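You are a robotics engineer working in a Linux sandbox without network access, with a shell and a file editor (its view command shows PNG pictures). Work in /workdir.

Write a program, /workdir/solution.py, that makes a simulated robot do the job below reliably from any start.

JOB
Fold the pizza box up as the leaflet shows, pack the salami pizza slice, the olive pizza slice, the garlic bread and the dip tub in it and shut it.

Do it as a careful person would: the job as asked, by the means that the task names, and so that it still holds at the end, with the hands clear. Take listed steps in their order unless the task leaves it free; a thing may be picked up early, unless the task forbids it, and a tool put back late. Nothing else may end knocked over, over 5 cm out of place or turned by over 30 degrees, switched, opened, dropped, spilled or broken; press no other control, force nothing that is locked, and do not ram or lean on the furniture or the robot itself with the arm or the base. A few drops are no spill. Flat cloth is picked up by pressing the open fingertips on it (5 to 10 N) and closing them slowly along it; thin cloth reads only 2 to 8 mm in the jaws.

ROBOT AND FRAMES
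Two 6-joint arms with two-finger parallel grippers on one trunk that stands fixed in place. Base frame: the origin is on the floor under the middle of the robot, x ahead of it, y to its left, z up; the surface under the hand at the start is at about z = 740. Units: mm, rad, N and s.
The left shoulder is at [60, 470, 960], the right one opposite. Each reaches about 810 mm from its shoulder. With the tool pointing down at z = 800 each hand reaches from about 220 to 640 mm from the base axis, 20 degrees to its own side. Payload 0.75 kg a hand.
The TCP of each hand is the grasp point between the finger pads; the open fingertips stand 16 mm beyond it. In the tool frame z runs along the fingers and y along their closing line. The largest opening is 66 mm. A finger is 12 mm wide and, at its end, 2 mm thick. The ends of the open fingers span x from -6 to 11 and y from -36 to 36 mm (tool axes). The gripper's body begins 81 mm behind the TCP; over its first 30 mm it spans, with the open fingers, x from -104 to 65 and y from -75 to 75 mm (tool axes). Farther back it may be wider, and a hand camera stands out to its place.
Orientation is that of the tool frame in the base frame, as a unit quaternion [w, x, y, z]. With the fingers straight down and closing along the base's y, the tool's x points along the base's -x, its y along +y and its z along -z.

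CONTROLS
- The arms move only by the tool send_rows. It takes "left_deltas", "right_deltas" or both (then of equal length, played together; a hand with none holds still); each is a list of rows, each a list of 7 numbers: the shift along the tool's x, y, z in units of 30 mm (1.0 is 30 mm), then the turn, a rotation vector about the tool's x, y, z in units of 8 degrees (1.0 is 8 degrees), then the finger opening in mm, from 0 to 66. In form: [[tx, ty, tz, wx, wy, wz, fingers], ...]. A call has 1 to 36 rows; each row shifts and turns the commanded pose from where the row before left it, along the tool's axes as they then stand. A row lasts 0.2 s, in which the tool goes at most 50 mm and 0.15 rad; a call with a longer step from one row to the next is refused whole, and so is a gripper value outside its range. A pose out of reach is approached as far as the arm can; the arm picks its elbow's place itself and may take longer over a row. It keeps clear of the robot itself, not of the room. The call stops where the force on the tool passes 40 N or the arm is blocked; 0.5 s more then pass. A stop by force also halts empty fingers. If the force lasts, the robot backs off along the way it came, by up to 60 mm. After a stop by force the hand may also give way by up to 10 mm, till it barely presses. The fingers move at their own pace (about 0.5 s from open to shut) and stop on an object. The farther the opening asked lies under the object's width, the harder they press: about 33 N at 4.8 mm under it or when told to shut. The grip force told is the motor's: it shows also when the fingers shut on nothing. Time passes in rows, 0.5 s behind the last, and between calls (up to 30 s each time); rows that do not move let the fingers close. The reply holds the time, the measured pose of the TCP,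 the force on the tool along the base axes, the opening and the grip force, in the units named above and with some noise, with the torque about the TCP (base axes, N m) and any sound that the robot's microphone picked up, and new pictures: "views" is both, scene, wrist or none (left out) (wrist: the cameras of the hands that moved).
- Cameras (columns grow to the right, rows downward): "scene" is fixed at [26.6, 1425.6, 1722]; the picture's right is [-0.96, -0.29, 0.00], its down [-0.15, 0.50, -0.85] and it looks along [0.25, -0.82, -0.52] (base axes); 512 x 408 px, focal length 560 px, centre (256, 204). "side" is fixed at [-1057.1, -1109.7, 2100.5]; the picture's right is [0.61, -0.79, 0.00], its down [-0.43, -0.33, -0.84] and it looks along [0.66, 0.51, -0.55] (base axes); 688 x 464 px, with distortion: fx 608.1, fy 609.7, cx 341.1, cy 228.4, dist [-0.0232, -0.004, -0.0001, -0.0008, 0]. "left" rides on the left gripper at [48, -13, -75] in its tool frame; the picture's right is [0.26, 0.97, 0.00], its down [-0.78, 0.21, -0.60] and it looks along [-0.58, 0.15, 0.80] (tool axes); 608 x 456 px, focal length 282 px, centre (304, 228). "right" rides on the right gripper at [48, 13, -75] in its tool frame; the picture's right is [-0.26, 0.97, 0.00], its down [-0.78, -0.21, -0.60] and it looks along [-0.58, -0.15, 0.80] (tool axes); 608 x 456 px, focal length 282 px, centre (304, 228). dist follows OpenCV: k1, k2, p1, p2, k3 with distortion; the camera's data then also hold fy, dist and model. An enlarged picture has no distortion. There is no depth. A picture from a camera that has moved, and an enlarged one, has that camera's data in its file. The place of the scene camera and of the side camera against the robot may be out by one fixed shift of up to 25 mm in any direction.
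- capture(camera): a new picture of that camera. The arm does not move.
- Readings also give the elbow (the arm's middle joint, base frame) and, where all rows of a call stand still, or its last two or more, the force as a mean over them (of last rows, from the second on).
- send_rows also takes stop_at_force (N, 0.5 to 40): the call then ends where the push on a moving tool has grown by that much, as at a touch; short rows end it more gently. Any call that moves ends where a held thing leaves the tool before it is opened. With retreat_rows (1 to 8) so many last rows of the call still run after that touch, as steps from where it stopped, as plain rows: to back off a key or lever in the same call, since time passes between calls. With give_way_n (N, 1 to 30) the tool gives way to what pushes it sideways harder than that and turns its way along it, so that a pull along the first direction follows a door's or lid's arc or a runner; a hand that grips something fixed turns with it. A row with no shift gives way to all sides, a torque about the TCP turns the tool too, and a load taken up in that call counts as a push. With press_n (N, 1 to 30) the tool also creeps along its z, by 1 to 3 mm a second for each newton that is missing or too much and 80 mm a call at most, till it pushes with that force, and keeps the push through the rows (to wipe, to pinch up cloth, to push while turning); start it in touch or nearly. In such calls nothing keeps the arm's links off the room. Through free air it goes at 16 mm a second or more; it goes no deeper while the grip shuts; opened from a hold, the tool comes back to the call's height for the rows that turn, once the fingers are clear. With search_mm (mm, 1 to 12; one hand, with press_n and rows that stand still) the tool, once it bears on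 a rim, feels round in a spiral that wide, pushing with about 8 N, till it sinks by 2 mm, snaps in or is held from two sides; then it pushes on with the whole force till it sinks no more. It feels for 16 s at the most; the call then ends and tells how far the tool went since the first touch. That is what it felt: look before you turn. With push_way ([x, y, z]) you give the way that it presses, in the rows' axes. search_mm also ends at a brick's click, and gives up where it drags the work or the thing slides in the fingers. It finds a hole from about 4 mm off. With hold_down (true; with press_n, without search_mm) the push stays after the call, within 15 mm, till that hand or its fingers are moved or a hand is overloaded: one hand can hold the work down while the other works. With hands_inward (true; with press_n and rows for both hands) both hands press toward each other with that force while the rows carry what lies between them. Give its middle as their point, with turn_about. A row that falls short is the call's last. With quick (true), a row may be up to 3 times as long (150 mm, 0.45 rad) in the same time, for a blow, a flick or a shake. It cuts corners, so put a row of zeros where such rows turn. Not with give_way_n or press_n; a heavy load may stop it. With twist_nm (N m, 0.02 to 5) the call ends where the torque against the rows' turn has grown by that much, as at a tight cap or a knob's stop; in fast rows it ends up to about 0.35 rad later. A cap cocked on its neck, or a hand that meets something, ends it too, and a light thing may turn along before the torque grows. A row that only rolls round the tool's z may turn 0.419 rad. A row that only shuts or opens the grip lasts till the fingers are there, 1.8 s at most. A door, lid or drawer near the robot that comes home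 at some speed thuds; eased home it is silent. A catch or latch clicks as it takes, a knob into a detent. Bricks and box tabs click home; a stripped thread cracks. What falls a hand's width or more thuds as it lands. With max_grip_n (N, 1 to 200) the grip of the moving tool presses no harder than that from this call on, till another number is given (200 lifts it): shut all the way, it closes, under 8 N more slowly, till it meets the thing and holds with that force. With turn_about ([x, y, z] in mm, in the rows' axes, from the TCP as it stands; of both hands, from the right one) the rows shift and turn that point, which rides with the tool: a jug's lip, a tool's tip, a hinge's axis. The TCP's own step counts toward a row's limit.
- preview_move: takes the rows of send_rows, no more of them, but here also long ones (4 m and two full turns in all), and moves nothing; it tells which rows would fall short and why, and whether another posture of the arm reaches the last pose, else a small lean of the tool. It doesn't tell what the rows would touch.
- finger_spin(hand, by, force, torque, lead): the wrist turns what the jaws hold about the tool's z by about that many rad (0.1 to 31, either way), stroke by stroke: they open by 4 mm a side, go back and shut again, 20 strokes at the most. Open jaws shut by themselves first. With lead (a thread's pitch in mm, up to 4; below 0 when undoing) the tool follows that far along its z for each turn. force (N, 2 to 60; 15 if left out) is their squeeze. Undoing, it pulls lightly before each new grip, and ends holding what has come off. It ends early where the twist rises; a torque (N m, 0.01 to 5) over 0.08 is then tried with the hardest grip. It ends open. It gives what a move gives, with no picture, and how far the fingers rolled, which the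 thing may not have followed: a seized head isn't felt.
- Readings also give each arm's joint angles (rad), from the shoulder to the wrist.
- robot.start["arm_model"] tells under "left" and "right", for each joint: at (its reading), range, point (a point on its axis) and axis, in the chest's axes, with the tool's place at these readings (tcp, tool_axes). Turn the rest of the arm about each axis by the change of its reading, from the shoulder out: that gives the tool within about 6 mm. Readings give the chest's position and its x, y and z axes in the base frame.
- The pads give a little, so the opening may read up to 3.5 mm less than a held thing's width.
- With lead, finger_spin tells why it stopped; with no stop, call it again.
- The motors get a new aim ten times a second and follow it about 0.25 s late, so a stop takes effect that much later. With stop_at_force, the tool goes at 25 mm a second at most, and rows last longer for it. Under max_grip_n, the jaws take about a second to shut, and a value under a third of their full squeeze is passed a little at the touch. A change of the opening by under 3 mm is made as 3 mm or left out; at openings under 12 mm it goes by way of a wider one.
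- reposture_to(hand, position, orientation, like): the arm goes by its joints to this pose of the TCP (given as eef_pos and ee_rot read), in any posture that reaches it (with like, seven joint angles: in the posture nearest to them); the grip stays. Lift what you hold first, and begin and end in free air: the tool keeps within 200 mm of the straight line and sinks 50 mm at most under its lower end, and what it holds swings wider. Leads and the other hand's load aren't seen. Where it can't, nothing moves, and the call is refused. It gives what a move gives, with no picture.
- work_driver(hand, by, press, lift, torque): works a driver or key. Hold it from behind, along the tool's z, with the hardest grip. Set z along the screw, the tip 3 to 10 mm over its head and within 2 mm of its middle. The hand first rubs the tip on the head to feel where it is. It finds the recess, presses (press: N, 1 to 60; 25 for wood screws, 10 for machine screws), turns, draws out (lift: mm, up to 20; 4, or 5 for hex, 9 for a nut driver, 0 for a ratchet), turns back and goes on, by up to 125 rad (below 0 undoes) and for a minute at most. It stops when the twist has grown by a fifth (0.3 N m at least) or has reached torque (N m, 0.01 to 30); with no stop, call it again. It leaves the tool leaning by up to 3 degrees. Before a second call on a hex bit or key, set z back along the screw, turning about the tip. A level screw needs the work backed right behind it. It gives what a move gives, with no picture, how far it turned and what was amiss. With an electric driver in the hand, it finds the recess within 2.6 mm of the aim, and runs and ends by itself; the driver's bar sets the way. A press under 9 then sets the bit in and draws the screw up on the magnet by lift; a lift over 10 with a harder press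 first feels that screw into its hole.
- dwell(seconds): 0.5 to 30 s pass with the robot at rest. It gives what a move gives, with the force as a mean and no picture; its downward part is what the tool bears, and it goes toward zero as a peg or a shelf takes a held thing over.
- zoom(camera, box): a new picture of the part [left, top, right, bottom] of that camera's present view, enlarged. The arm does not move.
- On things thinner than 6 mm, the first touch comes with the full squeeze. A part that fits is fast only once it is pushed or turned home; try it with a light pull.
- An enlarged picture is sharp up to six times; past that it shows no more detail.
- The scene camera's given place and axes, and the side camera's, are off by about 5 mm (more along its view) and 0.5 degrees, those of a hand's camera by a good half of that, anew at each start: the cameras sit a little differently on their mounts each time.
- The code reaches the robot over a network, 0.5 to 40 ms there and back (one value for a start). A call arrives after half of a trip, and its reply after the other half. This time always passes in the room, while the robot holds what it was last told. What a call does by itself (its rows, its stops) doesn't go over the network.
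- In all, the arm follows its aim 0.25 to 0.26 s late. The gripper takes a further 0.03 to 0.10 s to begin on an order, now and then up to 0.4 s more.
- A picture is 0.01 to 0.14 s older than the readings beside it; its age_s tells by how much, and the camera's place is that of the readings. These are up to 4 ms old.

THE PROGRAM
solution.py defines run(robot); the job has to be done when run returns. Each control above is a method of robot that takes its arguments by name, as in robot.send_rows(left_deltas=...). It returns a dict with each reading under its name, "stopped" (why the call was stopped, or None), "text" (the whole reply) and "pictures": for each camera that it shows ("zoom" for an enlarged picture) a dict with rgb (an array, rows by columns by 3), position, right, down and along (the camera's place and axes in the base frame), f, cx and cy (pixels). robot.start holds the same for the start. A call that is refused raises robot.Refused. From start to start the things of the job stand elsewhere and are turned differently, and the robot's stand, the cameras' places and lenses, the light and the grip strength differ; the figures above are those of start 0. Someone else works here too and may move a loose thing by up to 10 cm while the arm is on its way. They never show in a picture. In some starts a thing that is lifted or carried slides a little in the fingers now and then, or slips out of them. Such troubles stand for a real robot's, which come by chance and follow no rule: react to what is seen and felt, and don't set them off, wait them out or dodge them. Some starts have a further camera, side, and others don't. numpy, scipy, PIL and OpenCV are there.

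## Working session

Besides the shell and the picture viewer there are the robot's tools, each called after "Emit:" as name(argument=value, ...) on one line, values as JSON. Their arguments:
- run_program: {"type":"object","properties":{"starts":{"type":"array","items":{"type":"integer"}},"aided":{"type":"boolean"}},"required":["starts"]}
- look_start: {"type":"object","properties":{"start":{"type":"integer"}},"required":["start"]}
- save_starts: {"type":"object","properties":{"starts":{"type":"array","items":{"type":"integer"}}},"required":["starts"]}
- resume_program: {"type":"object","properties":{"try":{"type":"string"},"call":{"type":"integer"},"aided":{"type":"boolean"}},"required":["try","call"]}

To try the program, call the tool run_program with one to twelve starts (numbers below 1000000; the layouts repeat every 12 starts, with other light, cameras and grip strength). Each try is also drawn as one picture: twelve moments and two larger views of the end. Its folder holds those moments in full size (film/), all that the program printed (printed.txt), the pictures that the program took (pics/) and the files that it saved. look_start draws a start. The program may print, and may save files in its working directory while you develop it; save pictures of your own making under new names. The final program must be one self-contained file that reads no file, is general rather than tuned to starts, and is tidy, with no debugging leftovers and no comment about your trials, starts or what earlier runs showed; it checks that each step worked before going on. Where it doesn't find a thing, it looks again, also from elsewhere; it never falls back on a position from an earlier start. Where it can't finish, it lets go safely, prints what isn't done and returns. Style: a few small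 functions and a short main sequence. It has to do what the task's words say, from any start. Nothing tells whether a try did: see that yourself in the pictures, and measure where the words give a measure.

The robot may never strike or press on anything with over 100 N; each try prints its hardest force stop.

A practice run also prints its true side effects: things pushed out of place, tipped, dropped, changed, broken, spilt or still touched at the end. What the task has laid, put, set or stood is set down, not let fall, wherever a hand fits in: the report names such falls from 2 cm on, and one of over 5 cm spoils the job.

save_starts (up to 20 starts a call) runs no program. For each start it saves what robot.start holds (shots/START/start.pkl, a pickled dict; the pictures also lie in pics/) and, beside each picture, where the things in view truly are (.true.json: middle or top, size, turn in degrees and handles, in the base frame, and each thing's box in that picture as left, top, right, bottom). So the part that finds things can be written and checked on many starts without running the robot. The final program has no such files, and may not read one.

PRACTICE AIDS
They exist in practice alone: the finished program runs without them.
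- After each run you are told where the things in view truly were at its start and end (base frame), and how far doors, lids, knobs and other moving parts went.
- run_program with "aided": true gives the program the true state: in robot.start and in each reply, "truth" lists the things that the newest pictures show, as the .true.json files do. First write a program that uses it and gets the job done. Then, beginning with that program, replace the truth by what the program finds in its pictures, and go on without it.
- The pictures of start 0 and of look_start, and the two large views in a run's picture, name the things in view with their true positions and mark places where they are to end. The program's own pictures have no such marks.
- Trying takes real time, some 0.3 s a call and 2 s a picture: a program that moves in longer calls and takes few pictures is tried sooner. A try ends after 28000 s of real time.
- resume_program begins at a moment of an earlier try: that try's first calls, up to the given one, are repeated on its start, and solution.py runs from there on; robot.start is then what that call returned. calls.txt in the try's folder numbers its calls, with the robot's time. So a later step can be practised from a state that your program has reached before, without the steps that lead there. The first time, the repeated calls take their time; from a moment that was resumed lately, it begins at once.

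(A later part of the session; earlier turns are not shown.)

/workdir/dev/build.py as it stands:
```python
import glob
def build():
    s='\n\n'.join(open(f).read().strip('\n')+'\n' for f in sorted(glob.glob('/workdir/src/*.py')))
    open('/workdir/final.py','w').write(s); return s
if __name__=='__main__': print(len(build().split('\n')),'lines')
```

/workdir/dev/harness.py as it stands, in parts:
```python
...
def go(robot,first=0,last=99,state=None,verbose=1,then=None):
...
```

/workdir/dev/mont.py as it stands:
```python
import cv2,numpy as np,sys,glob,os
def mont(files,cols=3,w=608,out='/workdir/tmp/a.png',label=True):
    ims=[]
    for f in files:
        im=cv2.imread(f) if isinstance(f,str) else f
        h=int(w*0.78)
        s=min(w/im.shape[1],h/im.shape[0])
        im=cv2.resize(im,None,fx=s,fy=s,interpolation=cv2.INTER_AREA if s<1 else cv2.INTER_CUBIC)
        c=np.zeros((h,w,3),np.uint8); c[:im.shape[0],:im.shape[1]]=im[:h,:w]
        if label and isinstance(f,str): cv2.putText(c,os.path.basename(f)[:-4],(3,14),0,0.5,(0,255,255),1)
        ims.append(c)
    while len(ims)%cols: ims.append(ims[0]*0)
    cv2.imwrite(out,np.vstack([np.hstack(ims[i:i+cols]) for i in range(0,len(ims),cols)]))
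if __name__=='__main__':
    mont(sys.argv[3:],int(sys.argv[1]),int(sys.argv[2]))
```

View /workdir/runs/095_start100/film.png

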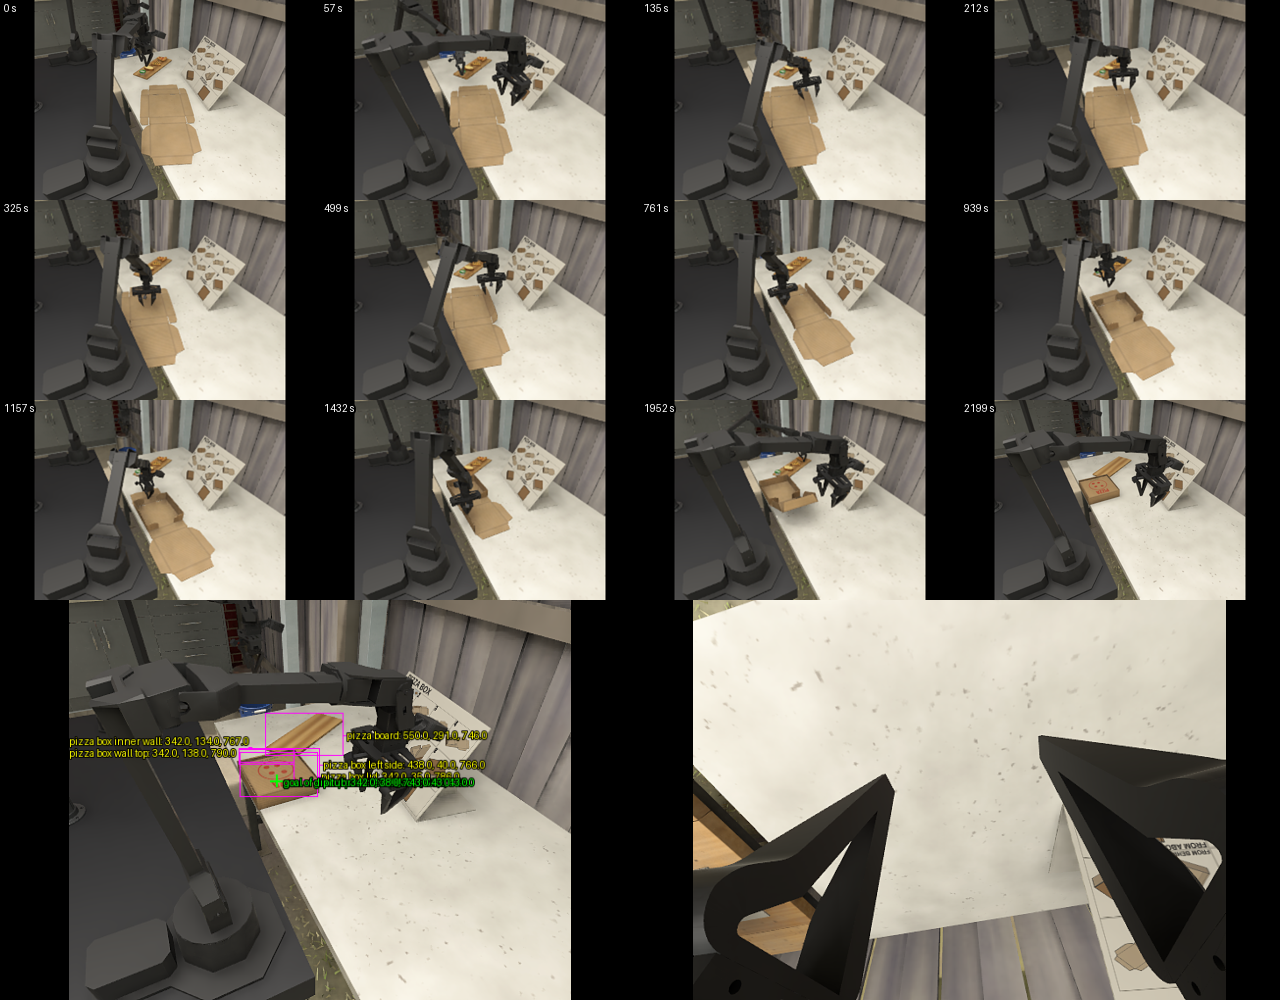

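View /workdir/runs/095_start107/film.png

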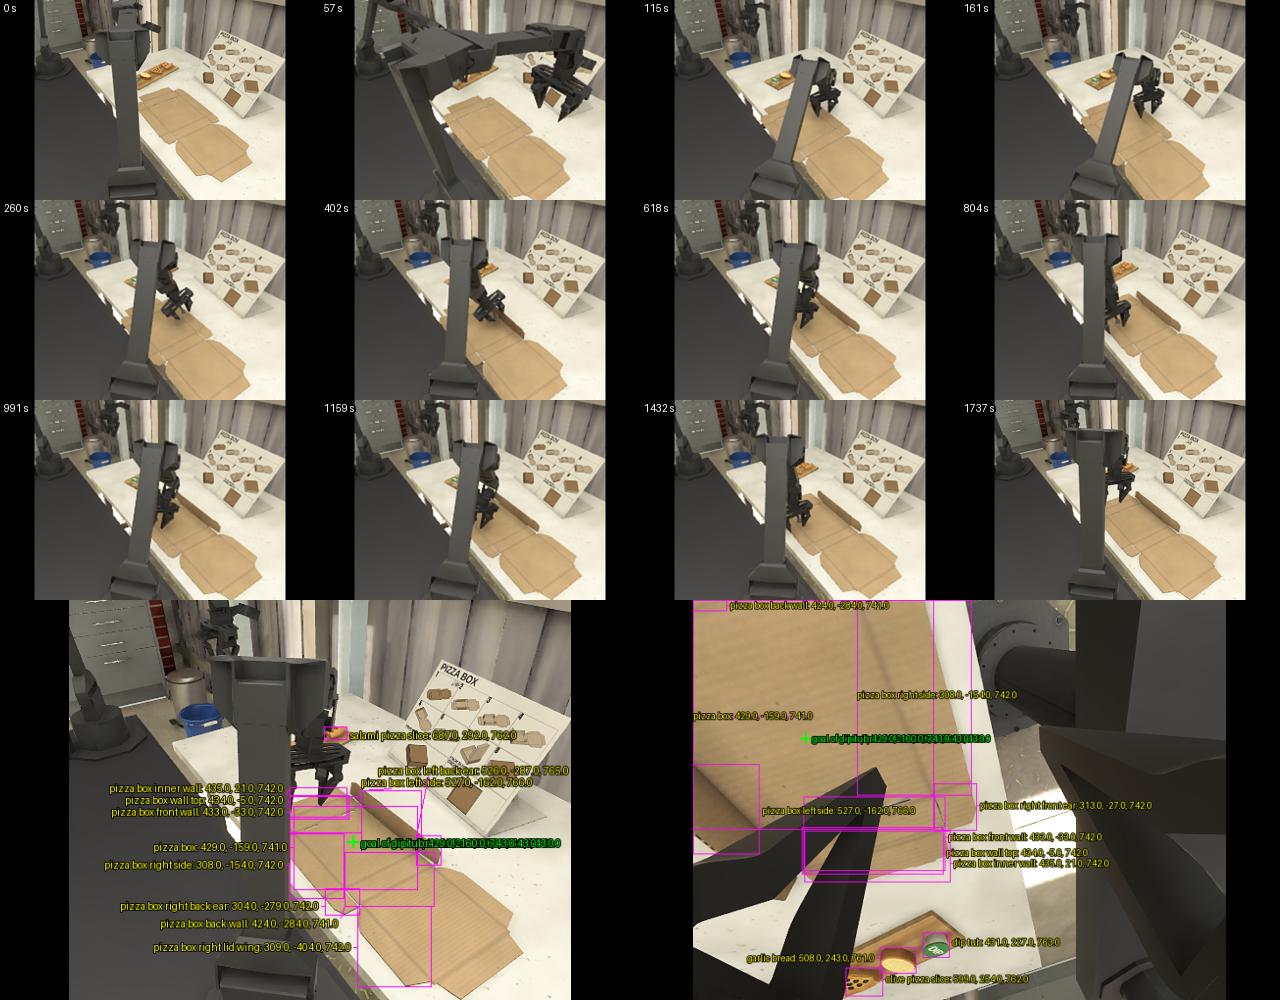

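```bash
cd /workdir; ls runs/095_start107; sed -n 1,5p runs/095_start107/calls.txt; grep -c . runs/095_start107/calls.txt; grep -n -i "stop\|force" runs/095_start107/calls.txt | head -60 | cut -c1-220; cat dev/harness.py; cat dev/brief.py
```

```text
calls.txt
film
film.png
pics
printed.txt
solution.py
1 1.6 s send_rows
2 1.6 s capture
3 6.1 s send_rows
4 7.5 s send_rows
5 8.8 s send_rows
1251
"""dev: runs final.py's steps with logging against the truth, saves/restores state"""
import sys,pickle,time,types,traceback,numpy as np
sys.path.insert(0,'/workdir/dev')
from build import build
from exp import boxframe,Logged
from steps import NAMES
F=types.ModuleType('final'); sys.modules['final']=F
SRC=build(); exec(compile(SRC.replace('    return pose if score >','    spot.score = score; return pose if score >'),'/workdir/final.py','exec'),F.__dict__)
np.set_printoptions(precision=1,suppress=True,linewidth=170)
REN={'top':'wall top','inner':'inner wall','flap':'lid flap'}
S=types.SimpleNamespace(B=None,ang={},E={},log=[],robot=None,things={},verbose=1,shots=0)
def short(n): return ''.join(w[0] for w in n.split())+('' if ' ' in n else n[1:3])
def out(*a,end='\n'):
    if S.robot is None: return print(*a,end=end)
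    with open('log.txt','a') as f: print(*a,end=end,file=f)
def note(r):
    if r.get('truth'):
        S.B=boxframe(r,S.B)
        for t in r['truth']:
            if 'now' in t: n=NAMES[t['name'][10:]]; S.ang[REN.get(n,n)]=t['now']
            else: S.things[t['name']]=t
class Spy(Logged):
    def __getattr__(s,k):
        f=getattr(s._r,k)
        def g(**kw):
            r=f(**kw); s.n+=1; note(r)
            if k=='capture' and kw['camera'] in ('left','right'): S.shots+=1; S.pos=r['pictures'][kw['camera']]['position']
            if k=='capture' and S.verbose>5:
                from kin import reading
                h=kw['camera']; out('creep',F.six(F.inv(reading(s.last,h))@F.camera_frame(r['pictures'][h])@F.inv(F.inv(reading(s.start,h))@F.camera_frame(s.start['pictures'][h]))).round(2)*10,end=' ')
            if k!='capture': s.last=r
            odd=[l[:70] for l in r['text'].split('\n') if not l.startswith(('t:','left_','right_','chest','left joints','right joints','stops so far','picture','Picture')) and l.strip()]
            if odd and k!='capture' and S.verbose: out(f' >>{s.n}',odd[:2],end=' ')
            return r
        return g
def wrap(name,after):
    f=getattr(F,name)
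    def g(*a,**k):
        r=f(*a,**k); after(r,*a,**k); return r
    setattr(F,name,g)
def where(B): return f'({B[0,3]:.0f},{B[1,3]:.0f},{np.degrees(np.arctan2(B[1,0],B[0,0]))%360:.0f})'
def after_locate(r,view,box,options,*a,**k):
    if S.robot is None: return
    S.fit=r; S.log.append(dict(call=S.robot.n,shot=S.shots-1,pos=S.pos,camera=view.camera,guess=box,options=options,a=a,k=k,fit=r,B=S.B,ang=dict(S.ang)))
    if r is None: out(f' NOFIT@{S.robot.n}',end=' ')
def after_survey(r,arm,*a,**k):
    if S.B is not None: S.E[arm.name]=S.B@F.inv(arm.box.pose)
    if S.verbose>1: out(arm.name,'cal',arm.errors,arm.mount[:3,3],where(arm.box.pose),S.B is not None and where(S.B))
def after_sight(r,arm,options=({},),*a,**k):
    if not r: return
    txt=' '.join(f'{short(c)}={arm.box.angles[c]:.0f}'+(f'/{S.ang.get(c,0):.0f}' if S.B is not None else '') for c in options[0])
    if S.B is not None and arm.name in S.E:
        p=F.apply(arm.at,F.TIP)*(1,1,0); e=F.apply(F.inv(S.B)@S.E[arm.name]@arm.box.pose,p)-p
        if S.verbose>1 or np.abs(e).max()>4: txt+=' e'+','.join(f'{x:.0f}' for x in e)
    if S.verbose>1 or S.fit.misses>.15*S.fit.hits: txt+=f' h{S.fit.hits}-{S.fit.misses}'
    if txt and S.verbose: out(f'[{txt.strip()}]',end=' ')
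wrap('locate',after_locate); wrap('survey',after_survey); wrap('sight',after_sight)
def watch(name):
    f=getattr(F,name)
    def g(arm,flap,*a,**k):
        S.flap=flap; S.first=True
        if S.verbose>1: out('\n'+name[:2],end=' ')
        if name=='wedge' and a[0]!=1: out(f's{a[0]}',end=' ')
        try: return f(arm,flap,*a,**k)
        finally: S.flap=None
    setattr(F,name,g)
S.flap=None; watch('wedge'); watch('overbend')
def spy_follow(arm,path,**k):
    ok=follow0(arm,path,**k); fl=S.flap
    if fl and S.verbose>1 and S.B is not None and ('max_grip_n' in k and ('press_n' in k or path[-1][1]==0) or S.verbose>2 and 'press_n' in k):
        T=F.inv(fl.edge)@F.inv(S.B)@S.E[arm.name]@arm.pose(arm.joints); p=F.apply(T,F.TIP-fl.way*arm.opening/2*F.Y); o=F.apply(T,F.TIP+fl.way*arm.opening/2*F.Y)
        out(f"<{S.ang[fl.crease]:.0f} g{arm.opening:.0f}/{S.robot.last[arm.name+'_grip_force']:.0f} t{np.degrees(np.arcsin(T[0,2])):.1f} {p[0]:.0f},{p[2]:.1f} o{o[2]:.1f}>",end='')
    return ok
follow0=F.Arm.follow; F.Arm.follow=spy_follow
def state(): return ' '.join(f'{short(n)}={v:.0f}' for n,v in S.ang.items() if abs(v)>2)
def tell(name,names=None):
    def after(r,*a,**k):
        if S.verbose: out(f"\n{name}@{S.robot.n}",'' if r is None else r,where(S.B) if S.B is not None else '',' '.join(f'{S.ang.get(n,0):.0f}' for n in names or ()),end=' ')
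    wrap(name,after)
FR=['front','wall top','inner wall','near side','far side','near front ear','far front ear']
tell('roll_over',FR); tell('click_home',FR); tell('turn_ear',[n for n in F.PANELS if 'ear' in n.split()]); tell('lift_back',['back','lid'])
def rel(name):
    t=S.things.get(name)
    if not t or S.B is None: return ''
    p=F.apply(F.inv(S.B),t['centre']); return f"({p[0]:.0f},{p[1]:.0f},{t['centre'][2]-740-t['size'][2]/2:.0f} y{(t['yaw']-np.degrees(np.arctan2(S.B[1,0],S.B[0,0]))+180)%360-180:.0f} t{t['tilt']})"
def after_plan(r,arm,lying,food,*a):
    S.food=food.name
    if r is None: out('NOPLAN',food.name[:3],end=' '); return
    st,e,_,g=r; S.plan=f"l{np.degrees(np.arctan2(g[1,1],g[0,1])):.0f} p{np.degrees(np.arcsin(g[2,0])):.0f} r{np.degrees(np.arcsin(g[2,1])):.0f} to({e[0,3]:.0f},{e[1,3]:.0f} y{F.six(e)[5]:.0f})"
wrap('plan',after_plan)
wrap('take',lambda r,arm,e,pose,w: out(f"\n{S.food[:3]}@{S.robot.n} {S.plan} {r} g{arm.opening:.0f}/{S.robot.last['left_grip_force']:.0f}",end=' '))
wrap('bring',lambda r,arm,poses,w: (w and r) or out(f"bring {r} g{arm.opening:.0f}",rel(S.food) if w else f"{S.ang.get('back',0):.0f}+{S.ang.get('lid',0):.0f} {where(S.B) if S.B is not None else ''}",end=' '))
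S.spots={}
wrap('spot',lambda r,view,food,*a: S.spots.__setitem__(food.name,(F.spot.score,0 if r is None else (r[2,3]-740)/100)))
def after_inspect(r,arm,lying,food,pose):
    p=lying.get(food.name); q=None if p is None else F.inv(arm.box.pose)@p
    if S.verbose<2 and r and abs(q[:2,3]).max()>100 and S.spots[food.name][0]>.7: return
    out("[%.0f%+.0f"%tuple(100*np.array(S.spots[food.name])),'none' if p is None else f'{q[0,3]:.0f},{q[1,3]:.0f}',rel(food.name)*bool(not r or abs(q[:2,3]).max()<100 or S.verbose>1)+']',end=' ')
wrap('inspect',after_inspect)
S.food=''
def save(tag,left,right):
    for a in (left,right): a.robot=None
    pickle.dump((left,right,S.B,S.ang,S.E,S.things,S.robot.n),open(f'{tag}.pkl','wb'))
    for a in (left,right): a.robot=S.robot
    out(f'\n== {tag} @{S.robot.n}',where(S.B) if S.B is not None else where(left.box.pose),' '.join(f'{short(n)}={v:.0f}' for n,v in S.ang.items() if abs(v)>2))
def begin(robot,state=None,verbose=1):
    S.verbose=verbose; open('final_used.py','w').write(SRC)
    if state:
        left,right,S.B,S.ang,S.E,S.things,n=pickle.load(open('/workdir/runs/'+state,'rb')); S.robot=left.robot=right.robot=Spy(robot,n)
    else:
        S.robot=Spy(robot); box=F.SimpleNamespace(pose=F.on_table(400,-130),angles=dict.fromkeys(F.PANELS,0.))
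        left,right=F.Arm(S.robot,'left',box),F.Arm(S.robot,'right',box)
    note(robot.start); return left,right
def go(robot,first=0,last=99,state=None,verbose=1,then=None):
    left,right=begin(robot,state,verbose); t=time.time()
    try:
        for k,(name,step) in list(enumerate(F.STEPS))[first:last+1]:
            step(left,right); save(f's{k}',left,right)
        if then: then(left,right)
        print('DONE')
    except F.NotDone as e: out('\nNOT DONE:',e); print('NOT DONE',S.robot.n,e); save('fail',left,right)
    except Exception: out(traceback.format_exc()[-1500:]); print(traceback.format_exc()[-400:])
    finally:
        pickle.dump(S.log,open('log.pkl','wb')); print(f'{time.time()-t:.0f}s')
move0=F.Arm.move
def spy_move(arm,pose,gap=None,within=8):
    ok=move0(arm,pose,gap,within)
    if not ok and S.verbose:
        e=F.apply(arm.at,F.TIP)-F.apply(pose,F.TIP)
        if F.norm(e)>(3.5 if S.verbose>1 else max(5,within+1)): out(f"MISS@{S.robot.n}",','.join(f'{x:.0f}' for x in e),'f'+','.join(f'{x:.0f}' for x in S.robot.last[arm.name+'_contact_force']),end=' ')
    return ok
F.Arm.move=spy_move
"""brief.py RUN... : short form of log.txt"""
import sys,re
for run in sys.argv[1:]:
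    s=open(f'/workdir/runs/{run}/log.txt').read()
    s=re.sub(r'<[^<>]*>','',s)
    s=re.sub(r'\[(\w+=-?\d+/-?\d+ )*e[-\d,]+ h\d+-\d+\]',lambda m:(lambda t,e,h:(' '.join(t)+(' e'+e if max(abs(int(x)) for x in e.split(','))>4 else '')+(f' h{h[0]}-{h[1]}' if int(h[1])>.15*int(h[0]) else '')))(re.findall(r'=(-?\d+/-?\d+)',m[0]),re.search(r'[\[ ]e([-\d,]+) h',m[0])[1],re.search(r'h(\d+)-(\d+)',m[0]).groups()),s)
    s=re.sub(r'(left|right) cal [^\n]*\n','',s)
    s=re.sub(r'\[(\d+)\+\d+ [-\d,]+ \([^)]*\)\]',r'\1',s)
    s=re.sub(r">>(\d+) \['stopped in row \d+ \((\w)\w+ hand\): the force[^\]]*\]",r'F\2@\1',s)
    s=re.sub(r">>(\d+) \['([^\]]{0,40})[^\]\n]*\]",r'>>\1 \2',s)
    s=re.sub(r'MISS@\d+ [3-8],[3-7],-[12]\d f\S+','M',s)
    s=re.sub(r'MISS@\d+ (-?[0-5],){2}-?[0-5] f\S+','m',s)
    s=re.sub(r'(== s\d @\d+ \S+)[^\n]*',r'\1',s)
    s=re.sub(r'\n(we|ov|turn_ear|click_home|lift_back)',r' \1',s); s=re.sub(r' +',' ',s); s=re.sub(r'\n\s*\n','\n',s)
    print('#####',run,s)
```

```bash
cd /workdir
cat > solution.py <<'E'
import sys; sys.path.insert(0,'/workdir/dev')
from harness import *
def run(robot): go(robot,0,1,None,verbose=3)
E
python3 dev/mont.py 4 400 $(for s in 100 101 102 103 104 105 106 108 109 110 111; do ls runs/095_start$s/film/* | tail -3 | head -1; done); ls runs/095_start100/film; for s in 100 101 102 103 104 105 106 108 109 110 111; do echo $s $(wc -c < runs/095_start$s/printed.txt); done
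```

```text
00_0s.png
01_57s.png
02_135s.png
03_212s.png
04_325s.png
05_499s.png
06_761s.png
07_939s.png
08_1157s.png
09_1432s.png
10_1952s.png
11_2199s.png
100 0
101 0
102 0
103 0
104 0
105 0
106 0
108 0
109 0
110 0
111 0
```

Emit:
run_program(starts=[107], aided=true)

```text
start 107: the program ran to its end; ended at 1500 s after 1024 calls; force stops 18, the hardest at 40 N; side effects: none; picture: runs/096_start107/film.png
truly, at the start (base frame, mm): pizza box middle [463.0, -104.0, 741.0], turned 176.0 degrees; salami pizza slice middle [687.0, 292.0, 762.0], turned -165.0 degrees; pizza box inside top [463.0, -106.0, 743.0], turned 176.0 degrees; olive pizza slice middle [599.0, 254.0, 762.0], turned 10.0 degrees; garlic bread middle [508.0, 243.0, 761.0], turned 108.0 degrees; dip tub middle [431.0, 227.0, 763.0], turned 102.0 degrees; pizza box right side middle [342.0, -97.0, 741.0], turned to 0.0 degrees (shut 90.0, open 0.0); pizza board middle [569.0, 257.0, 746.0], turned 102.0 degrees; pizza box right front ear middle [350.0, 30.0, 741.0], turned to -0.0 degrees (shut 90.0, open 0.0); pizza box right back ear middle [335.0, -222.0, 741.0], turned to 0.0 degrees (shut 90.0, open 0.0); pizza box front wall middle [470.0, 21.0, 741.0], turned to -0.0 degrees (shut 90.0, open 0.0); pizza box wall top middle [472.0, 49.0, 741.0], turned to 0.0 degrees (shut 90.0, open 0.0); pizza box inner wall middle [474.0, 75.0, 741.0], turned to 0.0 degrees (shut 90.0, open 0.0); pizza box back wall middle [455.0, -230.0, 741.0], turned to -0.0 degrees (shut 90.0, open 0.0); pizza box right lid wing middle [336.0, -346.0, 741.0], turned to 0.0 degrees (shut 90.0, open 0.0); pizza box left side middle [583.0, -112.0, 741.0], turned to 0.0 degrees (shut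 90.0, open 0.0)
truly, at the end (base frame, mm): pizza box middle [385.0, -157.0, 741.0], turned 180.0 degrees; salami pizza slice middle [687.0, 292.0, 762.0], turned -165.0 degrees; pizza box inside top [385.0, -159.0, 743.0], turned 180.0 degrees; olive pizza slice middle [599.0, 254.0, 762.0], turned 10.0 degrees; garlic bread middle [508.0, 243.0, 761.0], turned 108.0 degrees; dip tub middle [431.0, 227.0, 763.0], turned 102.0 degrees; pizza box right side middle [287.0, -156.0, 766.0], turned to 85.4 degrees (shut 90.0, open 0.0); pizza box right front ear middle [284.0, -29.0, 765.0], turned to -7.5 degrees (shut 90.0, open 0.0); pizza box right back ear middle [282.0, -281.0, 765.0], turned to -7.8 degrees (shut 90.0, open 0.0); pizza box front wall middle [386.0, -31.0, 742.0], turned to 0.1 degrees (shut 90.0, open 0.0); pizza box back wall middle [384.0, -283.0, 742.0], turned to 0.0 degrees (shut 90.0, open 0.0); pizza box left side middle [483.0, -158.0, 766.0], turned to 85.2 degrees (shut 90.0, open 0.0); pizza box wall top middle [386.0, -4.0, 742.0], turned to -0.1 degrees (shut 90.0, open 0.0); pizza box inner wall middle [386.0, 23.0, 742.0], turned to -0.0 degrees (shut 90.0, open 0.0); pizza box left front ear middle [488.0, -31.0, 765.0], turned to -6.5 degrees (shut 90.0, open 0.0); pizza box left back ear middle [486.0, -283.0, 765.0], turned to -6.8 degrees (shut 90.0, open 0.0)
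truly, parts that move: pizza box right side turns from 90 (shut) to 0 (open) degrees: 0 at the start, -0.1 to 145.5 on the way, 85.4 at the end; pizza box right front ear turns from 90 (shut) to 0 (open) degrees: -0 at the start, -21.2 to 0.5 on the way, -7.5 at the end; pizza box right back ear turns from 90 (shut) to 0 (open) degrees: 0 at the start, -21.5 to 0.8 on the way, -7.8 at the end; pizza box front wall turns from 90 (shut) to 0 (open) degrees: -0 at the start, -0 to 0.6 on the way, 0.1 at the end; pizza box wall top turns from 90 (shut) to 0 (open) degrees: 0 at the start, -0.1 to 0 on the way, -0.1 at the end; pizza box inner wall turns from 90 (shut) to 0 (open) degrees: 0 at the start, -0.1 to 0 on the way, -0 at the end; pizza box back wall turns from 90 (shut) to 0 (open) degrees: -0 at the start, -0.6 to 0.3 on the way, 0 at the end; pizza box right lid wing turns from 90 (shut) to 0 (open) degrees: 0 at the start, 0 to 0.2 on the way, 0.2 at the end
DONE
1318s
```

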